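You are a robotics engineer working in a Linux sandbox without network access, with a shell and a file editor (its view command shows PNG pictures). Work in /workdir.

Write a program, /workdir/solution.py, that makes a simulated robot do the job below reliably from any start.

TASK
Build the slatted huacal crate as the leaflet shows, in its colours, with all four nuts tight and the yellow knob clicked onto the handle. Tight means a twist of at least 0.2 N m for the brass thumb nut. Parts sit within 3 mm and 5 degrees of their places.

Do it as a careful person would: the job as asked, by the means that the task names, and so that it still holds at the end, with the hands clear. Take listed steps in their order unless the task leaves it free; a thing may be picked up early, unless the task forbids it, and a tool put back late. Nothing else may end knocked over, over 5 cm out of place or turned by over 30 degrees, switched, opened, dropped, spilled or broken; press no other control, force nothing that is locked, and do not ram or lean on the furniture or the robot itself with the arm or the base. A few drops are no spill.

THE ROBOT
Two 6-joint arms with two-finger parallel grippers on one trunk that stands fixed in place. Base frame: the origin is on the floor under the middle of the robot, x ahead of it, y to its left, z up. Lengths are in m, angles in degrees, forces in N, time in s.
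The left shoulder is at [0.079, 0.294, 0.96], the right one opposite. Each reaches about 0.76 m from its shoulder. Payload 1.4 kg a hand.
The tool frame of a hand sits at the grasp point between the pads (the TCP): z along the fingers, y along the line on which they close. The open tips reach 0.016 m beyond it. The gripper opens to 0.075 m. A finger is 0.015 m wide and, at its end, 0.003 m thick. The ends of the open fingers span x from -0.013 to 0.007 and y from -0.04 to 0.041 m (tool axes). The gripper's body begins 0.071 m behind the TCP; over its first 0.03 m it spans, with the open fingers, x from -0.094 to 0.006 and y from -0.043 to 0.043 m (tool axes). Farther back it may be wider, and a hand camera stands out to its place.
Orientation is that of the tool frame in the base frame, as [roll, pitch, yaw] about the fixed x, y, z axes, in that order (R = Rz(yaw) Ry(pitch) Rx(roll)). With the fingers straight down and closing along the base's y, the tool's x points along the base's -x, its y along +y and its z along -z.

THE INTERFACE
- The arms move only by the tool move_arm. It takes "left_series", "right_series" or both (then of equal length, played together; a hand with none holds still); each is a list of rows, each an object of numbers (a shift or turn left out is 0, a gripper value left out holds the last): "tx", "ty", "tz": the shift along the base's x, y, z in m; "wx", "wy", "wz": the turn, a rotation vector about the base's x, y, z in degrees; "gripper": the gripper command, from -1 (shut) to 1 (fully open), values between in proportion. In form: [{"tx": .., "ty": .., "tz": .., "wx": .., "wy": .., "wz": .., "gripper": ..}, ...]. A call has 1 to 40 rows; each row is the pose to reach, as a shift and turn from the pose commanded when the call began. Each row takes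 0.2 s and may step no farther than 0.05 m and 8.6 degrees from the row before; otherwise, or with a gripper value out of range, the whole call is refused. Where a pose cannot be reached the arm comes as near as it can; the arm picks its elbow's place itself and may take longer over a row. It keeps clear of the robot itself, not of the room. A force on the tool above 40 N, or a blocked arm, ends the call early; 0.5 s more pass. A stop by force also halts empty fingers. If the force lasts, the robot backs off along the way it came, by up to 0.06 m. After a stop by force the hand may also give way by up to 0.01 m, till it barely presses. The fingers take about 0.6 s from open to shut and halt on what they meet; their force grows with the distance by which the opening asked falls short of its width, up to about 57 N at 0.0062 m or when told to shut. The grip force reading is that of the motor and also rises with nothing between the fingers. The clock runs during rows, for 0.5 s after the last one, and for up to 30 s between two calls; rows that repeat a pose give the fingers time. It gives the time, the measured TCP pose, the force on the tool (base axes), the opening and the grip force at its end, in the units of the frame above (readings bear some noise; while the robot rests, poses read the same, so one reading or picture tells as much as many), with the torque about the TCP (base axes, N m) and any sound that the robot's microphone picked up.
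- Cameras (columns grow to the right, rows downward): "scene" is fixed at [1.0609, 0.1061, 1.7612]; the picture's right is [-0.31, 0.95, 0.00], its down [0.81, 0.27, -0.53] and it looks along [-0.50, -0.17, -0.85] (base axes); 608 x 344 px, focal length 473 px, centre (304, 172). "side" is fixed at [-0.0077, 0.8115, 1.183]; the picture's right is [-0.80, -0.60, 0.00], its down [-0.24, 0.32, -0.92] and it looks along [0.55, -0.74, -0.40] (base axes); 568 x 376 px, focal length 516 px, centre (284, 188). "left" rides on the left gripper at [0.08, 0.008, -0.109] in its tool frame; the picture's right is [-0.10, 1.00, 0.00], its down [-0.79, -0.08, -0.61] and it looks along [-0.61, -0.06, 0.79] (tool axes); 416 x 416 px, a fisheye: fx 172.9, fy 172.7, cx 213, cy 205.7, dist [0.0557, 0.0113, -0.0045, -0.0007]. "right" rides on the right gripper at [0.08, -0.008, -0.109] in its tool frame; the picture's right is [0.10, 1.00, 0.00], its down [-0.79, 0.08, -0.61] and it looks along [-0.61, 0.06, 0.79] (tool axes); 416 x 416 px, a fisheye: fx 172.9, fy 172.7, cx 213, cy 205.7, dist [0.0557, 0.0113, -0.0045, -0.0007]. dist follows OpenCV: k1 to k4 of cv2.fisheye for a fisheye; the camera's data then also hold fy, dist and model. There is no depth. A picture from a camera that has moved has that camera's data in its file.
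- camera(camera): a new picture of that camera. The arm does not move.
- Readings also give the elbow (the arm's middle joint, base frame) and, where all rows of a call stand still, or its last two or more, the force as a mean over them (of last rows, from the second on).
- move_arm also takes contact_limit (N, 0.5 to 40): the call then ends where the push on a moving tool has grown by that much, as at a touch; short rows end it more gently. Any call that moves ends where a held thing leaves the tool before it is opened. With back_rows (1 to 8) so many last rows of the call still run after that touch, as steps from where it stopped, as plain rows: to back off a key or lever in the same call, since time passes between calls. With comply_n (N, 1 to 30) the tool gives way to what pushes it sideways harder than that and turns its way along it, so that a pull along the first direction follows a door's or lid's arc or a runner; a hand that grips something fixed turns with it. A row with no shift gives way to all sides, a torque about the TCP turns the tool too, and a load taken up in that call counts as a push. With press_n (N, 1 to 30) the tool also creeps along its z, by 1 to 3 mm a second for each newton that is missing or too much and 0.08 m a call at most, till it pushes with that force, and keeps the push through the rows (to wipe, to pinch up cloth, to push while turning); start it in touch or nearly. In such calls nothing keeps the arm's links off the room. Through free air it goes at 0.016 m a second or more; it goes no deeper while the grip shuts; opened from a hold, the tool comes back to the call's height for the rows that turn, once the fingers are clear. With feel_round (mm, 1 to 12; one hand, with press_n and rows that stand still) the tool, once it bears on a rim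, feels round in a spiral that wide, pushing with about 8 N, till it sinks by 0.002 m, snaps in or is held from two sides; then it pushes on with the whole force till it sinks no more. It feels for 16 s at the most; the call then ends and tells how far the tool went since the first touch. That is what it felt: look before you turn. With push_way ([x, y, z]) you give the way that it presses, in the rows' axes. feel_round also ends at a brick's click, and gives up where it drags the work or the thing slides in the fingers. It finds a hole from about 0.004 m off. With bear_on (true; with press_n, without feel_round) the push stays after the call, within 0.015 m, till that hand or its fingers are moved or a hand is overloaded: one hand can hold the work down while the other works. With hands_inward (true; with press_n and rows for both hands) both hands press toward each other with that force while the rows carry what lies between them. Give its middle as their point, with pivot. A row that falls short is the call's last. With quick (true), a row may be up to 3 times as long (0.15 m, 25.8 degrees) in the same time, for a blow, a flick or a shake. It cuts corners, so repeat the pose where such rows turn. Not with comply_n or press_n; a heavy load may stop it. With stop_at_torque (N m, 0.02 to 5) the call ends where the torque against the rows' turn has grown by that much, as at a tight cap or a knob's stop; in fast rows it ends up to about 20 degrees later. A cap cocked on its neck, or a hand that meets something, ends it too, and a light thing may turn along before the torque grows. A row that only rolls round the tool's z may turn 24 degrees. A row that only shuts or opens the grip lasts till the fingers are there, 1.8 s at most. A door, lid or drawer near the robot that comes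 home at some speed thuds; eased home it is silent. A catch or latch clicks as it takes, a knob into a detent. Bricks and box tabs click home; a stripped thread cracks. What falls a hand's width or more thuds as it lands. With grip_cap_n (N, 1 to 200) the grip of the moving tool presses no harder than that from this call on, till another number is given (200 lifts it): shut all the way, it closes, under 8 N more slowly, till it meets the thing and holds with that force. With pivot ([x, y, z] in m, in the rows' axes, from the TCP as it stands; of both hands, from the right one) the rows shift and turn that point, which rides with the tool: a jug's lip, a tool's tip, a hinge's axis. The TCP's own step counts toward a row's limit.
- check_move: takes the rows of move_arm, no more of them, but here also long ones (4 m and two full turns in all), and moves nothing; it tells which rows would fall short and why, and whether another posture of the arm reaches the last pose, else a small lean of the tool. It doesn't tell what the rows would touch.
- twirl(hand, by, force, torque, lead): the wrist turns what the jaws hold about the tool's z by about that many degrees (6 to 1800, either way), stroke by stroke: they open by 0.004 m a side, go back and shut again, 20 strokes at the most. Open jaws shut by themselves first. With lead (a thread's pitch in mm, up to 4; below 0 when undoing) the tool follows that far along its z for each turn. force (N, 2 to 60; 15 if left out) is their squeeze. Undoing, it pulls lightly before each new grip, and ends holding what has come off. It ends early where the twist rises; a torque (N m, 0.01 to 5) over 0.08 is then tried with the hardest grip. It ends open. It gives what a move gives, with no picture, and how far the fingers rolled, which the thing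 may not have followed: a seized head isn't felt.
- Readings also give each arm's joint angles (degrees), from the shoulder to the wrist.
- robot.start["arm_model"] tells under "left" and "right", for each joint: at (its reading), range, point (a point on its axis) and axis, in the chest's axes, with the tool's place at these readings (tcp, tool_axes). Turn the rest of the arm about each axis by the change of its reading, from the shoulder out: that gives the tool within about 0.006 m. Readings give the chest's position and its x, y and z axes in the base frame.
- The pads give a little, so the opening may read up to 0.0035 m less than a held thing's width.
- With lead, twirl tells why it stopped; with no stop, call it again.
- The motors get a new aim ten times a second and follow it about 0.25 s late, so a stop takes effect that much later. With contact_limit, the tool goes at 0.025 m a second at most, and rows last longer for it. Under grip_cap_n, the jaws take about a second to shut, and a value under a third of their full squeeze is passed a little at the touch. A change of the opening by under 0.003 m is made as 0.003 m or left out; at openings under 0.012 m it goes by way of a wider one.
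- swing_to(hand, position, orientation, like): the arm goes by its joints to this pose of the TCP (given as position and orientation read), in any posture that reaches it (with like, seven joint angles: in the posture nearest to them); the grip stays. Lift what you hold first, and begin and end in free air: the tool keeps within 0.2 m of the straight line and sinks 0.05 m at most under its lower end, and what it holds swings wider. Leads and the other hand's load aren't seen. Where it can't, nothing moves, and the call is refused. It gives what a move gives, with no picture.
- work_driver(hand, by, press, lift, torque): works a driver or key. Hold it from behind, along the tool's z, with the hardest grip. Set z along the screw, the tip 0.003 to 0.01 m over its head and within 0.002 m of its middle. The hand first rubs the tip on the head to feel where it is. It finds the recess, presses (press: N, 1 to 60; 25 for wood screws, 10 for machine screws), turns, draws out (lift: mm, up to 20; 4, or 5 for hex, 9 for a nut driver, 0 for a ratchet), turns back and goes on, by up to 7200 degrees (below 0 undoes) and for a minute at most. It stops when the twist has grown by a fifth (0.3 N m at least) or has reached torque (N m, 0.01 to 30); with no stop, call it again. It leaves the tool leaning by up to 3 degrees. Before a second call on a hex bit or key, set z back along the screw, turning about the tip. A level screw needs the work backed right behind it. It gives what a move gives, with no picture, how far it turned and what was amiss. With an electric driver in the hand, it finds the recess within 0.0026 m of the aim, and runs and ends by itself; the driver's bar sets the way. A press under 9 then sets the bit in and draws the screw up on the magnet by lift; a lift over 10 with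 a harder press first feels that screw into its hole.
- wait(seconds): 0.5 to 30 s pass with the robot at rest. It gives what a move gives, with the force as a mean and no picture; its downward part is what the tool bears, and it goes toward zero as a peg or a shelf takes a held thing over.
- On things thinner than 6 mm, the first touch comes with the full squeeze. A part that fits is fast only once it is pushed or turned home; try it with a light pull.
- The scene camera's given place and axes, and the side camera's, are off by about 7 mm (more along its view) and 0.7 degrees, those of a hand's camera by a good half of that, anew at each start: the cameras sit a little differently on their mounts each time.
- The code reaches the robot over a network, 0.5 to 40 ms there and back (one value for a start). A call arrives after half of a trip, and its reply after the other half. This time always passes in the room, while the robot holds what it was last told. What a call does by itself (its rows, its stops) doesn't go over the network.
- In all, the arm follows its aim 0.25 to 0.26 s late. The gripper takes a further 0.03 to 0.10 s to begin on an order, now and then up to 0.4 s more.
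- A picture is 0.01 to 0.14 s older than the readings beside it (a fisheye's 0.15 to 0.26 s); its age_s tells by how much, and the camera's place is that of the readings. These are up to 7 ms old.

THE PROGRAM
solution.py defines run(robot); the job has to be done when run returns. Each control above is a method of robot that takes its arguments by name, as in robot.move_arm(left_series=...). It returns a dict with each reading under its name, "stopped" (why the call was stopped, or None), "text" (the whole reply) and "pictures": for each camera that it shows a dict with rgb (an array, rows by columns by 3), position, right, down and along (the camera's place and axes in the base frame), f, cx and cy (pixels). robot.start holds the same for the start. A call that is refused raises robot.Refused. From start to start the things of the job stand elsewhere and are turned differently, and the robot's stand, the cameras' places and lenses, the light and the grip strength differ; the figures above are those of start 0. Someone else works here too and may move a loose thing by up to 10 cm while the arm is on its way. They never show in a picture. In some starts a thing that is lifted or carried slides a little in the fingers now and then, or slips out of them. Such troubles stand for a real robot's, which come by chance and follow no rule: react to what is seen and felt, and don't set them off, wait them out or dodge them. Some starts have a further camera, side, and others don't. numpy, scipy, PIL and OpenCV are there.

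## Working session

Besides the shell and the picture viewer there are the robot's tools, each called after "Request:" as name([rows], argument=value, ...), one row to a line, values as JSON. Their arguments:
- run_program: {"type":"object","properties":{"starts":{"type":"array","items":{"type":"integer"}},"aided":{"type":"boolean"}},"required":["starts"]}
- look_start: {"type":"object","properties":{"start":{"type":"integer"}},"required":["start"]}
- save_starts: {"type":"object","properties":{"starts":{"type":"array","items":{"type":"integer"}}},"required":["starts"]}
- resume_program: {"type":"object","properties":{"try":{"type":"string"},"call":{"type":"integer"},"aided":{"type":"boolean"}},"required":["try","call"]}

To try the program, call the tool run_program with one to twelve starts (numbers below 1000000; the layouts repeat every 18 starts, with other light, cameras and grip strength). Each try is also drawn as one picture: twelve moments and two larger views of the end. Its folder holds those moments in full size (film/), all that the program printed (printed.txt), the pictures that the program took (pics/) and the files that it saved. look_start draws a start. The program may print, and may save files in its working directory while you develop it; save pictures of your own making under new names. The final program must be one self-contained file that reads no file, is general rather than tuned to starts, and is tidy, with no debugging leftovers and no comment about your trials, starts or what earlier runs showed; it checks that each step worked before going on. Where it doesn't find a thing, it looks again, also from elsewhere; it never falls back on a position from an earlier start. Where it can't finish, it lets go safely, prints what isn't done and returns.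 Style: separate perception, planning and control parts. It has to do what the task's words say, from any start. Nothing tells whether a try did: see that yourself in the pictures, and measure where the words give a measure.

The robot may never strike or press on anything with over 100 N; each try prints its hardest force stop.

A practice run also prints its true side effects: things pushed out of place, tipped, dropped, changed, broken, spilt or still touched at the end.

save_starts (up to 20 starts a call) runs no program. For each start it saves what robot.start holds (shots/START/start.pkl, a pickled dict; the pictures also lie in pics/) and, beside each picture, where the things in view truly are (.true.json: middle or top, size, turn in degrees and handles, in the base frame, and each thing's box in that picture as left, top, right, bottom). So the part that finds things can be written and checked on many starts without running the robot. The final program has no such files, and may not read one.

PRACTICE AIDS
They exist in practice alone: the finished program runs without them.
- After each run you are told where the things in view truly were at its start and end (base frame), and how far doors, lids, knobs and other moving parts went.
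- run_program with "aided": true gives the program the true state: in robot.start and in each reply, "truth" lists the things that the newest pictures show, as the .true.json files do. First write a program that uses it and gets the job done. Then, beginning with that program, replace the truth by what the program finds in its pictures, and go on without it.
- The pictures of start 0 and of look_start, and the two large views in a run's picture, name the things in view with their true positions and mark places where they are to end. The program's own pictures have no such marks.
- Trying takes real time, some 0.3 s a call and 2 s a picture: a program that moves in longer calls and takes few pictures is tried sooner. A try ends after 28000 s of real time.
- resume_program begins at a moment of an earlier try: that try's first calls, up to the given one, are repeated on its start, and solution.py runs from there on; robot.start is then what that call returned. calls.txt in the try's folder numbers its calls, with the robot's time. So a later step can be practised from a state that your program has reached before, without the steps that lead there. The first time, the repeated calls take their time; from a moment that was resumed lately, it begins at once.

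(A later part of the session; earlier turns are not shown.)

Request:
run_program(starts=[36,37,40,42,44,45,46,47,48,49,50,51], aided=true)

```text
start 36: the program ran to its end; ended at 1519 s after 971 calls; force stops 0; side effects: none; picture: runs/027_start36/film.png
truly, at the start (base frame, m): huacal floor middle [0.626, -0.023, 0.803], turned 158.0 degrees; short slat middle [0.557, -0.194, 0.747], turned -10.0 degrees; short slat middle [0.665, -0.287, 0.747], turned 3.0 degrees; red slat middle [0.585, 0.278, 0.747], turned 2.0 degrees; red slat middle [0.565, 0.115, 0.747], turned 0.0 degrees; short slat middle [0.679, -0.33, 0.747], turned 180.0 degrees; short slat middle [0.6, -0.374, 0.747], turned 0.0 degrees; white slat middle [0.579, 0.165, 0.747], turned 3.0 degrees; white slat middle [0.55, 0.326, 0.747], turned -1.0 degrees; short slat middle [0.423, -0.298, 0.747], turned 178.0 degrees; short slat middle [0.523, -0.511, 0.747], turned 34.0 degrees; green slat middle [0.562, 0.407, 0.747], turned 3.0 degrees; green slat middle [0.565, 0.221, 0.747], turned 0.0 degrees; blue handle end middle [0.374, -0.446, 0.773], turned -76.0 degrees; blue handle end middle [0.595, -0.601, 0.773], turned 1.0 degrees; wooden handle rod middle [0.413, -0.071, 0.758], turned 168.0 degrees
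truly, at the end (base frame, m): huacal floor middle [0.381, 0.033, 0.803], turned 92.0 degrees; short slat middle [0.379, 0.128, 0.763], turned 1.0 degrees; short slat middle [0.379, 0.128, 0.819], turned 1.0 degrees; red slat middle [0.443, 0.034, 0.777], turned -89.0 degrees; red slat middle [0.32, 0.03, 0.777], turned -88.0 degrees; short slat middle [0.383, -0.062, 0.819], turned -179.0 degrees; short slat middle [0.379, 0.128, 0.791], turned 1.0 degrees; white slat middle [0.443, 0.034, 0.805], turned -89.0 degrees; white slat middle [0.32, 0.031, 0.805], turned -88.0 degrees; short slat middle [0.384, -0.062, 0.763], turned -179.0 degrees; short slat middle [0.383, -0.061, 0.791], turned 2.0 degrees; green slat middle [0.444, 0.034, 0.833], turned -89.0 degrees; green slat middle [0.319, 0.031, 0.833], turned -88.0 degrees; blue handle end middle [0.384, -0.061, 0.873], turned 2.0 degrees; blue handle end middle [0.379, 0.128, 0.873], turned 1.0 degrees; wooden handle rod middle [0.422, -0.618, 0.758], turned 59.0 degrees
Setback: there is no free way
Setback: there is no free way
Setback: there is no free way
Setback: there is no free way
Not done: running a nut down, setting the nuts on, tightening the nuts, the handle rod, the knob, putting the rod's rest back.
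calls 970

start 37: the program ran to its end; ended at 2456 s after 1595 calls; force stops 0; side effects: none; picture: runs/027_start37/film.png
truly, at the start (base frame, m): huacal floor middle [0.43, -0.036, 0.803], turned -88.0 degrees; short slat middle [0.547, -0.049, 0.747], turned 89.0 degrees; short slat middle [0.527, -0.292, 0.747], turned -6.0 degrees; red slat middle [0.596, 0.294, 0.747], turned -1.0 degrees; red slat middle [0.511, 0.118, 0.747], turned -179.0 degrees; short slat middle [0.515, -0.205, 0.747], turned -24.0 degrees; short slat middle [0.558, -0.47, 0.747], turned 23.0 degrees; white slat middle [0.241, -0.002, 0.747], turned 87.0 degrees; white slat middle [0.346, 0.318, 0.747], turned 7.0 degrees; short slat middle [0.303, -0.457, 0.747], turned -104.0 degrees; short slat middle [0.542, -0.593, 0.747], turned 32.0 degrees; green slat middle [0.515, 0.412, 0.747], turned 4.0 degrees; green slat middle [0.413, 0.236, 0.747], turned -1.0 degrees; blue handle end middle [0.276, -0.273, 0.773], turned 146.0 degrees; blue handle end middle [0.381, -0.306, 0.773], turned -83.0 degrees; wooden handle rod middle [0.309, -0.051, 0.758], turned -180.0 degrees
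truly, at the end (base frame, m): huacal floor middle [0.374, 0.186, 0.803], turned -90.0 degrees; short slat middle [0.375, 0.282, 0.819], turned 0.0 degrees; short slat middle [0.373, 0.091, 0.763], turned 0.0 degrees; red slat middle [0.436, 0.185, 0.777], turned -90.0 degrees; red slat middle [0.313, 0.186, 0.777], turned 90.0 degrees; short slat middle [0.375, 0.281, 0.763], turned 0.0 degrees; short slat middle [0.375, 0.282, 0.791], turned 0.0 degrees; white slat middle [0.436, 0.187, 0.805], turned 90.0 degrees; white slat middle [0.313, 0.186, 0.805], turned -90.0 degrees; short slat middle [0.374, 0.092, 0.791], turned 0.0 degrees; short slat middle [0.374, 0.091, 0.819], turned -1.0 degrees; green slat middle [0.312, 0.186, 0.833], turned -90.0 degrees; green slat middle [0.436, 0.185, 0.833], turned -90.0 degrees; blue handle end middle [0.374, 0.282, 0.873], turned -180.0 degrees; blue handle end middle [0.374, 0.092, 0.873], turned 0.0 degrees; wooden handle rod middle [0.373, 0.184, 0.889], turned 180.0 degrees
The crate is built.
calls 1594

start 40: the program ran to its end; ended at 2454 s after 1580 calls; force stops 0; side effects: none; picture: runs/027_start40/film.png
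truly, at the start (base frame, m): huacal floor middle [0.565, -0.076, 0.803], turned 87.0 degrees; short slat middle [0.524, -0.215, 0.747], turned 2.0 degrees; short slat middle [0.586, -0.303, 0.747], turned 19.0 degrees; red slat middle [0.492, 0.272, 0.747], turned 7.0 degrees; red slat middle [0.44, 0.178, 0.747], turned 1.0 degrees; short slat middle [0.387, -0.417, 0.747], turned -99.0 degrees; short slat middle [0.51, -0.435, 0.747], turned 147.0 degrees; white slat middle [0.672, 0.176, 0.747], turned -103.0 degrees; white slat middle [0.495, 0.335, 0.747], turned 5.0 degrees; short slat middle [0.718, -0.501, 0.747], turned 58.0 degrees; short slat middle [0.367, -0.57, 0.747], turned 47.0 degrees; green slat middle [0.538, 0.475, 0.747], turned -157.0 degrees; green slat middle [0.515, 0.221, 0.747], turned 0.0 degrees; blue handle end middle [0.306, -0.395, 0.773], turned 75.0 degrees; blue handle end middle [0.302, -0.218, 0.773], turned 104.0 degrees; wooden handle rod middle [0.38, -0.109, 0.758], turned -177.0 degrees
truly, at the end (base frame, m): huacal floor middle [0.375, 0.133, 0.803], turned 92.0 degrees; short slat middle [0.373, 0.228, 0.791], turned 2.0 degrees; short slat middle [0.378, 0.038, 0.819], turned 2.0 degrees; red slat middle [0.438, 0.134, 0.777], turned -88.0 degrees; red slat middle [0.314, 0.13, 0.777], turned -88.0 degrees; short slat middle [0.373, 0.228, 0.763], turned 2.0 degrees; short slat middle [0.378, 0.038, 0.763], turned -179.0 degrees; white slat middle [0.437, 0.134, 0.805], turned 91.0 degrees; white slat middle [0.314, 0.13, 0.805], turned -88.0 degrees; short slat middle [0.373, 0.228, 0.819], turned 1.0 degrees; short slat middle [0.378, 0.038, 0.791], turned -178.0 degrees; green slat middle [0.437, 0.134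, 0.833], turned 92.0 degrees; green slat middle [0.314, 0.13, 0.833], turned -88.0 degrees; blue handle end middle [0.378, 0.038, 0.873], turned -178.0 degrees; blue handle end middle [0.372, 0.227, 0.873], turned -178.0 degrees; wooden handle rod middle [0.375, 0.131, 0.889], turned -178.0 degrees
Setback: the nut part is not where it was
Setback: the short part is not where it was
The crate is built.
calls 1579

start 42: the program ran to its end; ended at 1604 s after 1041 calls; force stops 0; side effects: none; picture: runs/027_start42/film.png
truly, at the start (base frame, m): huacal floor middle [0.548, 0.122, 0.803], turned 180.0 degrees; short slat middle [0.578, -0.066, 0.747], turned 34.0 degrees; short slat middle [0.344, -0.322, 0.747], turned 90.0 degrees; red slat middle [0.444, 0.43, 0.747], turned -5.0 degrees; red slat middle [0.528, 0.25, 0.747], turned -12.0 degrees; short slat middle [0.655, -0.183, 0.747], turned -7.0 degrees; short slat middle [0.642, -0.255, 0.747], turned -6.0 degrees; white slat middle [0.569, 0.316, 0.747], turned 1.0 degrees; white slat middle [0.48, 0.484, 0.747], turned -3.0 degrees; short slat middle [0.474, -0.427, 0.747], turned 9.0 degrees; short slat middle [0.727, -0.368, 0.747], turned 0.0 degrees; green slat middle [0.662, 0.554, 0.747], turned 169.0 degrees; green slat middle [0.521, 0.372, 0.747], turned -4.0 degrees; blue handle end middle [0.367, -0.135, 0.773], turned -88.0 degrees; blue handle end middle [0.448, -0.046, 0.773], turned 73.0 degrees; wooden handle rod middle [0.36, 0.162, 0.758], turned -177.0 degrees
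truly, at the end (base frame, m): huacal floor middle [0.376, 0.025, 0.803], turned -86.0 degrees; short slat middle [0.368, 0.119, 0.763], turned 4.0 degrees; short slat middle [0.382, -0.069, 0.791], turned -176.0 degrees; red slat middle [0.315, 0.02, 0.777], turned -86.0 degrees; red slat middle [0.437, 0.029, 0.777], turned -86.0 degrees; short slat middle [0.382, -0.069, 0.819], turned 4.0 degrees; short slat middle [0.37, 0.12, 0.791], turned 4.0 degrees; white slat middle [0.438, 0.029, 0.805], turned -86.0 degrees; white slat middle [0.315, 0.02, 0.805], turned -86.0 degrees; short slat middle [0.383, -0.069, 0.763], turned 5.0 degrees; short slat middle [0.369, 0.12, 0.819], turned 4.0 degrees; green slat middle [0.438, 0.029, 0.833], turned 94.0 degrees; green slat middle [0.315, 0.02, 0.833], turned -86.0 degrees; blue handle end middle [0.369, 0.12, 0.873], turned -176.0 degrees; blue handle end middle [0.382, -0.069, 0.873], turned 4.0 degrees; wooden handle rod middle [0.446, -0.279, 0.758], turned 149.0 degrees
Setback: there is no free way
Setback: there is no free way
Setback: there is no free way
Setback: there is no free way
Not done: running a nut down, setting the nuts on, tightening the nuts, the handle rod, the knob, putting the rod's rest back.
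calls 1040

start 44: the program ran to its end; ended at 2168 s after 1417 calls; force stops 0; side effects: none; picture: runs/027_start44/film.png
truly, at the start (base frame, m): huacal floor middle [0.53, -0.072, 0.803], turned -90.0 degrees; short slat middle [0.541, -0.222, 0.747], turned -4.0 degrees; short slat middle [0.566, -0.312, 0.747], turned -7.0 degrees; red slat middle [0.475, 0.467, 0.747], turned 10.0 degrees; red slat middle [0.551, 0.088, 0.747], turned 5.0 degrees; short slat middle [0.385, -0.3, 0.747], turned 20.0 degrees; short slat middle [0.562, -0.379, 0.747], turned 3.0 degrees; white slat middle [0.525, 0.169, 0.747], turned -7.0 degrees; white slat middle [0.55, 0.323, 0.747], turned 5.0 degrees; short slat middle [0.568, -0.426, 0.747], turned -4.0 degrees; short slat middle [0.613, -0.501, 0.747], turned -1.0 degrees; green slat middle [0.482, 0.403, 0.747], turned -3.0 degrees; green slat middle [0.531, 0.267, 0.747], turned 3.0 degrees; blue handle end middle [0.379, -0.527, 0.773], turned 19.0 degrees; blue handle end middle [0.37, -0.423, 0.773], turned -146.0 degrees; wooden handle rod middle [0.328, -0.041, 0.758], turned -163.0 degrees
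truly, at the end (base frame, m): huacal floor middle [0.369, 0.196, 0.803], turned -90.0 degrees; short slat middle [0.369, 0.101, 0.763], turned 0.0 degrees; short slat middle [0.369, 0.101, 0.791], turned 0.0 degrees; red slat middle [0.308, 0.195, 0.777], turned -90.0 degrees; red slat middle [0.431, 0.195, 0.777], turned -90.0 degrees; short slat middle [0.369, 0.29, 0.763], turned 0.0 degrees; short slat middle [0.369, 0.291, 0.791], turned 0.0 degrees; white slat middle [0.307, 0.195, 0.805], turned -89.0 degrees; white slat middle [0.431, 0.195, 0.805], turned -90.0 degrees; short slat middle [0.369, 0.101, 0.819], turned 0.0 degrees; short slat middle [0.369, 0.291, 0.819], turned 0.0 degrees; green slat middle [0.307, 0.196, 0.833], turned -90.0 degrees; green slat middle [0.432, 0.196, 0.833], turned -90.0 degrees; blue handle end middle [0.368, 0.29, 0.873], turned -180.0 degrees; blue handle end middle [0.369, 0.101, 0.873], turned -180.0 degrees; wooden handle rod middle [0.368, 0.193, 0.889], turned -180.0 degrees
Setback: the nut part is not where it was
The crate is built.
calls 1416

start 45: the program ran to its end; ended at 2184 s after 1437 calls; force stops 0; side effects: none; picture: runs/027_start45/film.png
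truly, at the start (base frame, m): huacal floor middle [0.537, -0.002, 0.803], turned 43.0 degrees; short slat middle [0.549, -0.172, 0.747], turned -2.0 degrees; short slat middle [0.554, -0.23, 0.747], turned -2.0 degrees; red slat middle [0.584, 0.317, 0.747], turned 4.0 degrees; red slat middle [0.529, 0.166, 0.747], turned -3.0 degrees; short slat middle [0.557, -0.28, 0.747], turned -3.0 degrees; short slat middle [0.537, -0.329, 0.747], turned 5.0 degrees; white slat middle [0.515, 0.218, 0.747], turned 0.0 degrees; white slat middle [0.545, 0.419, 0.747], turned 5.0 degrees; short slat middle [0.659, -0.414, 0.747], turned -176.0 degrees; short slat middle [0.478, -0.403, 0.747], turned -15.0 degrees; green slat middle [0.572, 0.52, 0.747], turned 162.0 degrees; green slat middle [0.537, 0.265, 0.747], turned 2.0 degrees; blue handle end middle [0.413, -0.257, 0.773], turned -105.0 degrees; blue handle end middle [0.346, -0.216, 0.773], turned 98.0 degrees; wooden handle rod middle [0.356, 0.092, 0.758], turned -172.0 degrees
truly, at the end (base frame, m): huacal floor middle [0.357, -0.141, 0.803], turned 86.0 degrees; short slat middle [0.364, -0.046, 0.791], turned -4.0 degrees; short slat middle [0.351, -0.235, 0.819], turned -4.0 degrees; red slat middle [0.296, -0.137, 0.777], turned -93.0 degrees; red slat middle [0.419, -0.145, 0.777], turned -94.0 degrees; short slat middle [0.35, -0.235, 0.763], turned -4.0 degrees; short slat middle [0.351, -0.235, 0.791], turned -4.0 degrees; white slat middle [0.42, -0.145, 0.805], turned -94.0 degrees; white slat middle [0.296, -0.136, 0.805], turned -94.0 degrees; short slat middle [0.364, -0.046, 0.819], turned 176.0 degrees; short slat middle [0.363, -0.046, 0.763], turned -4.0 degrees; green slat middle [0.419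, -0.144, 0.833], turned 86.0 degrees; green slat middle [0.296, -0.137, 0.833], turned -94.0 degrees; blue handle end middle [0.352, -0.235, 0.873], turned -4.0 degrees; blue handle end middle [0.364, -0.046, 0.873], turned 177.0 degrees; wooden handle rod middle [0.358, -0.144, 0.889], turned 176.0 degrees
The crate is built.
calls 1436

start 46: the program ran to its end; ended at 2218 s after 1417 calls; force stops 0; side effects: none; picture: runs/027_start46/film.png
truly, at the start (base frame, m): huacal floor middle [0.485, 0.043, 0.803], turned -172.0 degrees; short slat middle [0.537, -0.123, 0.747], turned -4.0 degrees; short slat middle [0.544, -0.169, 0.747], turned 2.0 degrees; red slat middle [0.268, 0.395, 0.747], turned -96.0 degrees; red slat middle [0.487, 0.208, 0.747], turned -7.0 degrees; short slat middle [0.522, -0.22, 0.747], turned 4.0 degrees; short slat middle [0.548, -0.297, 0.747], turned 173.0 degrees; white slat middle [0.426, 0.266, 0.747], turned -3.0 degrees; white slat middle [0.473, 0.409, 0.747], turned -8.0 degrees; short slat middle [0.301, -0.437, 0.747], turned 16.0 degrees; short slat middle [0.663, -0.381, 0.747], turned -3.0 degrees; green slat middle [0.477, 0.579, 0.747], turned 127.0 degrees; green slat middle [0.426, 0.328, 0.747], turned -7.0 degrees; blue handle end middle [0.342, -0.188, 0.773], turned 131.0 degrees; blue handle end middle [0.305, -0.319, 0.773], turned 148.0 degrees; wooden handle rod middle [0.311, 0.098, 0.758], turned -177.0 degrees
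truly, at the end (base frame, m): huacal floor middle [0.349, 0.022, 0.803], turned -92.0 degrees; short slat middle [0.346, -0.072, 0.819], turned -2.0 degrees; short slat middle [0.353, 0.117, 0.791], turned -2.0 degrees; red slat middle [0.41, 0.02, 0.777], turned 88.0 degrees; red slat middle [0.288, 0.023, 0.777], turned -92.0 degrees; short slat middle [0.347, -0.073, 0.763], turned -2.0 degrees; short slat middle [0.353, 0.117, 0.763], turned 178.0 degrees; white slat middle [0.411, 0.019, 0.805], turned -92.0 degrees; white slat middle [0.287, 0.023, 0.805], turned -92.0 degrees; short slat middle [0.345, -0.072, 0.791], turned -2.0 degrees; short slat middle [0.352, 0.117, 0.819], turned -2.0 degrees; green slat middle [0.41, 0.019, 0.833], turned 88.0 degrees; green slat middle [0.287, 0.025, 0.833], turned -92.0 degrees; blue handle end middle [0.345, -0.072, 0.873], turned 178.0 degrees; blue handle end middle [0.352, 0.118, 0.873], turned 178.0 degrees; wooden handle rod middle [0.349, 0.019, 0.889], turned 178.0 degrees
Setback: the left arm was stopped: out of reach
Setback: the left arm was stopped: out of reach
Setback: the left arm was stopped: out of reach
Setback: the left arm was stopped: out of reach
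Not done: the knob, putting the rod's rest back.
calls 1416

start 47: the program ran to its end; ended at 2129 s after 1414 calls; force stops 0; side effects: none; picture: runs/027_start47/film.png
truly, at the start (base frame, m): huacal floor middle [0.654, 0.134, 0.803], turned 93.0 degrees; short slat middle [0.68, -0.346, 0.747], turned 152.0 degrees; short slat middle [0.684, -0.113, 0.747], turned 7.0 degrees; red slat middle [0.412, 0.558, 0.747], turned 89.0 degrees; red slat middle [0.509, 0.179, 0.747], turned -106.0 degrees; short slat middle [0.6, -0.171, 0.747], turned 0.0 degrees; short slat middle [0.674, -0.237, 0.747], turned -7.0 degrees; white slat middle [0.565, 0.318, 0.747], turned 0.0 degrees; white slat middle [0.659, 0.471, 0.747], turned 5.0 degrees; short slat middle [0.511, -0.393, 0.747], turned 1.0 degrees; short slat middle [0.37, -0.192, 0.747], turned -95.0 degrees; green slat middle [0.565, 0.538, 0.747], turned 4.0 degrees; green slat middle [0.537, 0.375, 0.747], turned -1.0 degrees; blue handle end middle [0.47, -0.063, 0.773], turned -112.0 degrees; blue handle end middle [0.483, -0.229, 0.773], turned 80.0 degrees; wooden handle rod middle [0.379, 0.162, 0.758], turned 156.0 degrees
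truly, at the end (base frame, m): huacal floor middle [0.38, 0.035, 0.803], turned 95.0 degrees; short slat middle [0.371, 0.129, 0.819], turned -175.0 degrees; short slat middle [0.387, -0.06, 0.819], turned 5.0 degrees; red slat middle [0.318, 0.03, 0.777], turned -85.0 degrees; red slat middle [0.441, 0.041, 0.777], turned -85.0 degrees; short slat middle [0.371, 0.128, 0.763], turned 5.0 degrees; short slat middle [0.371, 0.129, 0.791], turned 5.0 degrees; white slat middle [0.319, 0.029, 0.805], turned -85.0 degrees; white slat middle [0.441, 0.04, 0.805], turned -85.0 degrees; short slat middle [0.388, -0.061, 0.763], turned 5.0 degrees; short slat middle [0.388, -0.059, 0.791], turned 5.0 degrees; green slat middle [0.442, 0.04, 0.833], turned -85.0 degrees; green slat middle [0.319, 0.028, 0.833], turned -85.0 degrees; blue handle end middle [0.371, 0.13, 0.873], turned 5.0 degrees; blue handle end middle [0.388, -0.059, 0.873], turned -175.0 degrees; wooden handle rod middle [0.386, -0.413, 0.758], turned 15.0 degrees
Setback: the red part is not where it was
Setback: a slat sticks on the posts
Setback: the right arm was stopped: stopped in row 5 (right hand): the held thing left the tool; the commanded pose is now the measured one
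Setback: the left arm was stopped: stopped in row 13 (left hand): the held thing left the tool; the commanded pose is now the measured one
Setback: the nut part is not where it was
Setback: there is no nut part to be had
Setback: there is no nut part to be had
Setback: the grasp on the nut part failed
Setback: there is no nut part to be had
Not done: setting the nuts on, tightening the nuts, the handle rod, the knob, putting the rod's rest back.
calls 1413

start 48: the program ran to its end; ended at 2471 s after 1581 calls; force stops 0; side effects: none; picture: runs/027_start48/film.png
truly, at the start (base frame, m): huacal floor middle [0.56, 0.05, 0.803], turned -90.0 degrees; short slat middle [0.677, 0.12, 0.747], turned 92.0 degrees; short slat middle [0.61, -0.132, 0.747], turned -20.0 degrees; red slat middle [0.599, 0.38, 0.747], turned 2.0 degrees; red slat middle [0.45, 0.214, 0.747], turned 6.0 degrees; short slat middle [0.374, -0.293, 0.747], turned 63.0 degrees; short slat middle [0.346, -0.026, 0.747], turned 104.0 degrees; white slat middle [0.548, 0.27, 0.747], turned 4.0 degrees; white slat middle [0.588, 0.432, 0.747], turned 3.0 degrees; short slat middle [0.691, -0.312, 0.747], turned -19.0 degrees; short slat middle [0.552, -0.389, 0.747], turned -12.0 degrees; green slat middle [0.465, 0.581, 0.747], turned 17.0 degrees; green slat middle [0.522, 0.327, 0.747], turned 6.0 degrees; blue handle end middle [0.468, -0.499, 0.773], turned -47.0 degrees; blue handle end middle [0.466, -0.238, 0.773], turned 86.0 degrees; wooden handle rod middle [0.422, 0.0, 0.758], turned 176.0 degrees
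truly, at the end (base frame, m): huacal floor middle [0.364, 0.012, 0.803], turned -93.0 degrees; short slat middle [0.36, -0.084, 0.819], turned 177.0 degrees; short slat middle [0.37, 0.107, 0.791], turned -3.0 degrees; red slat middle [0.426, 0.009, 0.777], turned -93.0 degrees; red slat middle [0.303, 0.016, 0.777], turned -93.0 degrees; short slat middle [0.359, -0.082, 0.791], turned -3.0 degrees; short slat middle [0.369, 0.107, 0.763], turned 177.0 degrees; white slat middle [0.303, 0.014, 0.805], turned -93.0 degrees; white slat middle [0.426, 0.008, 0.805], turned -93.0 degrees; short slat middle [0.369, 0.107, 0.819], turned -3.0 degrees; short slat middle [0.36, -0.083, 0.763], turned -3.0 degrees; green slat middle [0.426, 0.008, 0.833], turned -93.0 degrees; green slat middle [0.302, 0.015, 0.833], turned -93.0 degrees; blue handle end middle [0.359, -0.082, 0.873], turned -3.0 degrees; blue handle end middle [0.369, 0.107, 0.873], turned 177.0 degrees; wooden handle rod middle [0.364, 0.01, 0.889], turned 177.0 degrees
Setback: the crate cannot be moved aside
Setback: the crate cannot be moved aside
Setback: the crate cannot be moved aside
Setback: the crate cannot be moved aside
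Not done: putting the rod's rest back.
calls 1580

start 49: the program ran to its end; ended at 2391 s after 1592 calls; force stops 0; side effects: none; picture: runs/027_start49/film.png
truly, at the start (base frame, m): huacal floor middle [0.52, -0.04, 0.803], turned -90.0 degrees; short slat middle [0.544, -0.184, 0.747], turned 3.0 degrees; short slat middle [0.489, -0.348, 0.747], turned -16.0 degrees; red slat middle [0.515, 0.274, 0.747], turned 0.0 degrees; red slat middle [0.568, 0.112, 0.747], turned 1.0 degrees; short slat middle [0.538, -0.429, 0.747], turned -179.0 degrees; short slat middle [0.519, -0.275, 0.747], turned 171.0 degrees; white slat middle [0.52, 0.167, 0.747], turned -3.0 degrees; white slat middle [0.582, 0.337, 0.747], turned 166.0 degrees; short slat middle [0.586, -0.553, 0.747], turned 164.0 degrees; short slat middle [0.523, -0.473, 0.747], turned 1.0 degrees; green slat middle [0.549, 0.477, 0.747], turned 144.0 degrees; green slat middle [0.418, 0.218, 0.747], turned -179.0 degrees; blue handle end middle [0.325, -0.402, 0.773], turned 76.0 degrees; blue handle end middle [0.311, -0.164, 0.773], turned 74.0 degrees; wooden handle rod middle [0.394, -0.133, 0.758], turned -172.0 degrees
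truly, at the end (base frame, m): huacal floor middle [0.372, 0.103, 0.803], turned -90.0 degrees; short slat middle [0.372, 0.008, 0.791], turned 0.0 degrees; short slat middle [0.372, 0.198, 0.763], turned 0.0 degrees; red slat middle [0.434, 0.102, 0.777], turned -90.0 degrees; red slat middle [0.311, 0.102, 0.777], turned -89.0 degrees; short slat middle [0.372, 0.198, 0.791], turned -180.0 degrees; short slat middle [0.373, 0.008, 0.763], turned -179.0 degrees; white slat middle [0.434, 0.102, 0.805], turned -90.0 degrees; white slat middle [0.311, 0.101, 0.805], turned 91.0 degrees; short slat middle [0.372, 0.198, 0.819], turned -180.0 degrees; short slat middle [0.372, 0.008, 0.819], turned 0.0 degrees; green slat middle [0.435, 0.102, 0.833], turned 91.0 degrees; green slat middle [0.31, 0.102, 0.833], turned 90.0 degrees; blue handle end middle [0.373, 0.008, 0.873], turned -180.0 degrees; blue handle end middle [0.372, 0.197, 0.873], turned -180.0 degrees; wooden handle rod middle [0.372, 0.1, 0.889], turned -180.0 degrees
The crate is built.
calls 1591

start 50: the program ran to its end; ended at 2315 s after 1469 calls; force stops 0; side effects: none; picture: runs/027_start50/film.png
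truly, at the start (base frame, m): huacal floor middle [0.637, -0.163, 0.803], turned -168.0 degrees; short slat middle [0.38, -0.391, 0.747], turned -94.0 degrees; short slat middle [0.603, -0.341, 0.747], turned 1.0 degrees; red slat middle [0.58, 0.216, 0.747], turned 4.0 degrees; red slat middle [0.549, -0.001, 0.747], turned -160.0 degrees; short slat middle [0.713, -0.586, 0.747], turned 128.0 degrees; short slat middle [0.406, -0.57, 0.747], turned -96.0 degrees; white slat middle [0.487, 0.124, 0.747], turned 176.0 degrees; white slat middle [0.518, 0.293, 0.747], turned 177.0 degrees; short slat middle [0.694, -0.383, 0.747], turned 1.0 degrees; short slat middle [0.549, -0.452, 0.747], turned -11.0 degrees; green slat middle [0.696, 0.39, 0.747], turned 170.0 degrees; green slat middle [0.565, 0.171, 0.747], turned 0.0 degrees; blue handle end middle [0.43, -0.364, 0.773], turned -87.0 degrees; blue handle end middle [0.479, -0.324, 0.773], turned -86.0 degrees; wooden handle rod middle [0.376, -0.087, 0.758], turned -163.0 degrees
truly, at the end (base frame, m): huacal floor middle [0.378, 0.15, 0.803], turned 88.0 degrees; short slat middle [0.382, 0.244, 0.791], turned -2.0 degrees; short slat middle [0.374, 0.056, 0.791], turned -2.0 degrees; red slat middle [0.44, 0.146, 0.777], turned -92.0 degrees; red slat middle [0.317, 0.153, 0.777], turned 87.0 degrees; short slat middle [0.383, 0.245, 0.819], turned 177.0 degrees; short slat middle [0.374, 0.054, 0.763], turned -3.0 degrees; white slat middle [0.441, 0.146, 0.805], turned 88.0 degrees; white slat middle [0.317, 0.152, 0.805], turned 88.0 degrees; short slat middle [0.374, 0.055, 0.819], turned -3.0 degrees; short slat middle [0.383, 0.244, 0.763], turned -3.0 degrees; green slat middle [0.44, 0.146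, 0.833], turned 88.0 degrees; green slat middle [0.317, 0.151, 0.833], turned -92.0 degrees; blue handle end middle [0.383, 0.245, 0.873], turned -3.0 degrees; blue handle end middle [0.374, 0.055, 0.873], turned -2.0 degrees; wooden handle rod middle [0.378, 0.147, 0.889], turned 177.0 degrees
Setback: the floor part is not where it was
Setback: a slat sticks on the posts
Setback: the floor part is not where it was
The crate is built.
calls 1468

start 51: the program ran to its end; ended at 2218 s after 1434 calls; force stops 0; side effects: none; picture: runs/027_start51/film.png
truly, at the start (base frame, m): huacal floor middle [0.537, 0.128, 0.803], turned -90.0 degrees; short slat middle [0.587, -0.046, 0.747], turned -153.0 degrees; short slat middle [0.31, -0.416, 0.747], turned 91.0 degrees; red slat middle [0.551, 0.389, 0.747], turned 18.0 degrees; red slat middle [0.513, 0.268, 0.747], turned 1.0 degrees; short slat middle [0.288, -0.015, 0.747], turned -84.0 degrees; short slat middle [0.46, -0.416, 0.747], turned 162.0 degrees; white slat middle [0.519, 0.312, 0.747], turned -2.0 degrees; white slat middle [0.527, 0.476, 0.747], turned -7.0 degrees; short slat middle [0.656, -0.264, 0.747], turned -27.0 degrees; short slat middle [0.52, -0.259, 0.747], turned -103.0 degrees; green slat middle [0.521, 0.535, 0.747], turned -1.0 degrees; green slat middle [0.265, 0.394, 0.747], turned -92.0 degrees; blue handle end middle [0.456, -0.221, 0.773], turned -82.0 degrees; blue handle end middle [0.4, -0.167, 0.773], turned -87.0 degrees; wooden handle rod middle [0.382, 0.067, 0.758], turned -157.0 degrees
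truly, at the end (base frame, m): huacal floor middle [0.358, -0.168, 0.803], turned -93.0 degrees; short slat middle [0.354, -0.262, 0.819], turned 177.0 degrees; short slat middle [0.354, -0.263, 0.763], turned 177.0 degrees; red slat middle [0.421, -0.172, 0.777], turned -93.0 degrees; red slat middle [0.296, -0.165, 0.777], turned -92.0 degrees; short slat middle [0.362, -0.073, 0.791], turned 177.0 degrees; short slat middle [0.364, -0.073, 0.763], turned 177.0 degrees; white slat middle [0.297, -0.166, 0.805], turned -93.0 degrees; white slat middle [0.42, -0.172, 0.805], turned -93.0 degrees; short slat middle [0.363, -0.073, 0.819], turned -3.0 degrees; short slat middle [0.353, -0.262, 0.791], turned 177.0 degrees; green slat middle [0.42, -0.172, 0.833], turned -93.0 degrees; green slat middle [0.297, -0.166, 0.833], turned 87.0 degrees; blue handle end middle [0.353, -0.263, 0.873], turned -3.0 degrees; blue handle end middle [0.362, -0.073, 0.873], turned -3.0 degrees; wooden handle rod middle [0.358, -0.172, 0.889], turned 177.0 degrees
The crate is built.
calls 1433
```

```bash
cd /workdir
for s in 36 42; do echo "== $s"; tail -45 runs/027_start$s/dev.txt | cut -c1-200; done
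```

```text
== 36
    look 910 [ 0.2  0.  -0.1] 0.41  *flo371/818
    stroke 215 w 0.0246 [-0.6 -0.6  2. ] [ 0.01 -0.01  0.02]  [378.9  31.8  91.6] 1429.2 
    look 917 [ 0.   0.1 -0. ] 0.49  *flo350/805
    stroke 215 w 0.0253 [-2.3  0.3 -0.3] [0.02 0.01 0.07]  [379.1  31.7  91.7] 1442.5 
    look 924 [ 0.1  0.  -0. ] 0.5  *flo379/814
    stroke 15 w 0.0261 [-1.   0.9  0.2] [ 0.    0.02 -0.03] stopped in row 3 (left hand): the torque grew by the amount  [379.6  31.5  91.5] 1450.7 
    lift 0.00021018372021432976
== step call 929 cpu 95 t 1452.8
pick left nut [0.435 0.463 0.74 ] grasp 0.0 18.0 True t 1452.8
    look 931 [ 0.4 -0.   0.5] 0.03  flo22/29 *nut34/55
      refound nut [0.3621 0.327  0.74  ] [array([0.3627, 0.3212, 0.74  ])]
    look 934 [-0.7  1.7 -1.1] 0.09  flo13/17 *nut38/55
    at [ 0.2 -0.6 -0.5]
    width 0.0258 0.026
nut left [-0.095  0.062  0.114] 53 t 1468.0
      by colour [-0.004 -0.008 -0.04 ]
    look 944 [ 0.2  0.5 -0.5] 0.03  *flo519/1048
      load 8/14 8/14 [-1.  -0.1 -0. ] [ 0. -0.  0.]
    over [11.9 -3.9 20. ]
    look 947 [-0.1 -0.2  0.2] 0.18  *flo415/987
      load 8/14 8/14 [-0.1  0.1 -0. ] [0. 0. 0.]
    over [ 1.2 -0.1  0.5]
    look 950 [ 0.1  0.  -0.1] 0.11  *flo439/981
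      load 8/14 8/14 [-0. -0.  0.] [ 0.  0. -0.]
    over [0.3 0.1 1.5]
    peck [0. 5.] [-0.4  3.9 -1.4] [0.3 1.  2.3]
    look 957 [ 0.   0.2 -0.1] 0.06  *flo436/996
      load 8/14 8/14 [0.3 0.1 0. ] [-0.  0. -0.]
    peck [0. 0.] [-0.   0.1 -0.4] [-0.7  1.3  2. ]
    peck [1.3 0. ] [0.2 0.3 0.1] [0.8 0.8 5.2]
    peck [-1.3  0. ] [-1.4  0.  -5.3] [ 0.  -0.1  2.4]
    turned [0.4 0.6 6.7] [-1.5  1.8 -0.3] [ 0.12 -0.05  0.03]
== step call 969 cpu 99 t 1517.2
run down right [-0.095  0.062  0.114]
SETBACK 969 there is no free way
== step call 969 cpu 99 t 1517.2
run down right [-0.095  0.062  0.114]
SETBACK 969 there is no free way
== step call 969 cpu 99 t 1517.2
run down right [-0.095  0.062  0.114]
SETBACK 969 there is no free way
== step call 969 cpu 99 t 1517.2
run down right [-0.095  0.062  0.114]
SETBACK 969 there is no free way
== end call 970
== 42
    stroke 214 w 0.0244 [-0.1  0.6  0. ] [-0.04  0.03  0.01] stopped in row 7 (right hand): the torque grew by the amount [359.9  34.9  92.9] 1537.6 
    lift 0.00026454559143614467
== step call 994 cpu 95 t 1539.6
pick left nut [0.287 0.463 0.74 ] grasp 0.0 25.0 True t 1394.8
    look 997 [0. 0. 0.] 0.0  flo0/0 *nut36/55
    look 999 [-0.  0. -0.] 0.0  flo0/0 *nut41/55
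    at [-0.4 -0.2 -0.2]
    width 0.024 0.026
nut left [-0.095 -0.062  0.114] 35 t 1556.2
    look 1011 [ 0.8 -1.5 -0.9] 0.16  *flo410/846
      load 6/12 12/12 [-8.   0.1  3.8] [ 0. -0. -0.]
    over [-6.9  2.1 15.3]
    look 1014 [0.7 0.5 1.3] 0.17  *flo369/829
      load 12/12 12/12 [-0.1  0.1  0. ] [0. 0. 0.]
    over [2.9 0.4 5.6]
    look 1017 [ 0.3  0.3 -0.1] 0.12  *flo381/857
      load 8/9 8/9 [ 0.2 -0.1  0. ] [ 0.  0. -0.]
    over [-1.4  0.5  0.1]
    look 1020 [-0.6 -0.3 -0.5] 0.09  *flo368/858
      load 10/10 10/10 [-0.2 -0.1  0. ] [-0. -0. -0.]
    over [ 0.5 -1.4  1.7]
    look 1022 [0.5 0.2 0.3] 0.13  *flo367/850
      load 8/9 8/9 [ 0.2 -0.   0. ] [0. 0. 0.]
    over [ 1.   0.8 -2. ]
    look 1025 [0.1 0.2 0.3] 0.14  *flo367/837
      load 10/10 10/10 [-0.4  0.  -0. ] [ 0.  0. -0.]
    peck [0. 5.] [1.1 5.  1.3] [-0.8  1.5  0.9]
    look 1032 [0.4 0.5 0. ] 0.12  *flo384/859
      load 8/9 8/9 [ 0.1 -0.1  0. ] [ 0. -0. -0.]
    peck [0. 0.] [-0.5  0.3  0.7] [0.9 0.3 3.6]
    peck [1.3 0. ] [ 0.4 -0.2 -4.6] [-1.1 -0.3  0.8]
    turned [ 1.  -3.   7.8] [-5.6  4.6  1. ] [-0.16 -0.58  0.08]
== step call 1039 cpu 98 t 1603.1
run down right [-0.095 -0.062  0.114]
SETBACK 1039 there is no free way
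== step call 1039 cpu 98 t 1603.1
run down right [-0.095 -0.062  0.114]
SETBACK 1039 there is no free way
== step call 1039 cpu 98 t 1603.1
run down right [-0.095 -0.062  0.114]
SETBACK 1039 there is no free way
== step call 1039 cpu 99 t 1603.1
run down right [-0.095 -0.062  0.114]
SETBACK 1039 there is no free way
== end call 1040
```

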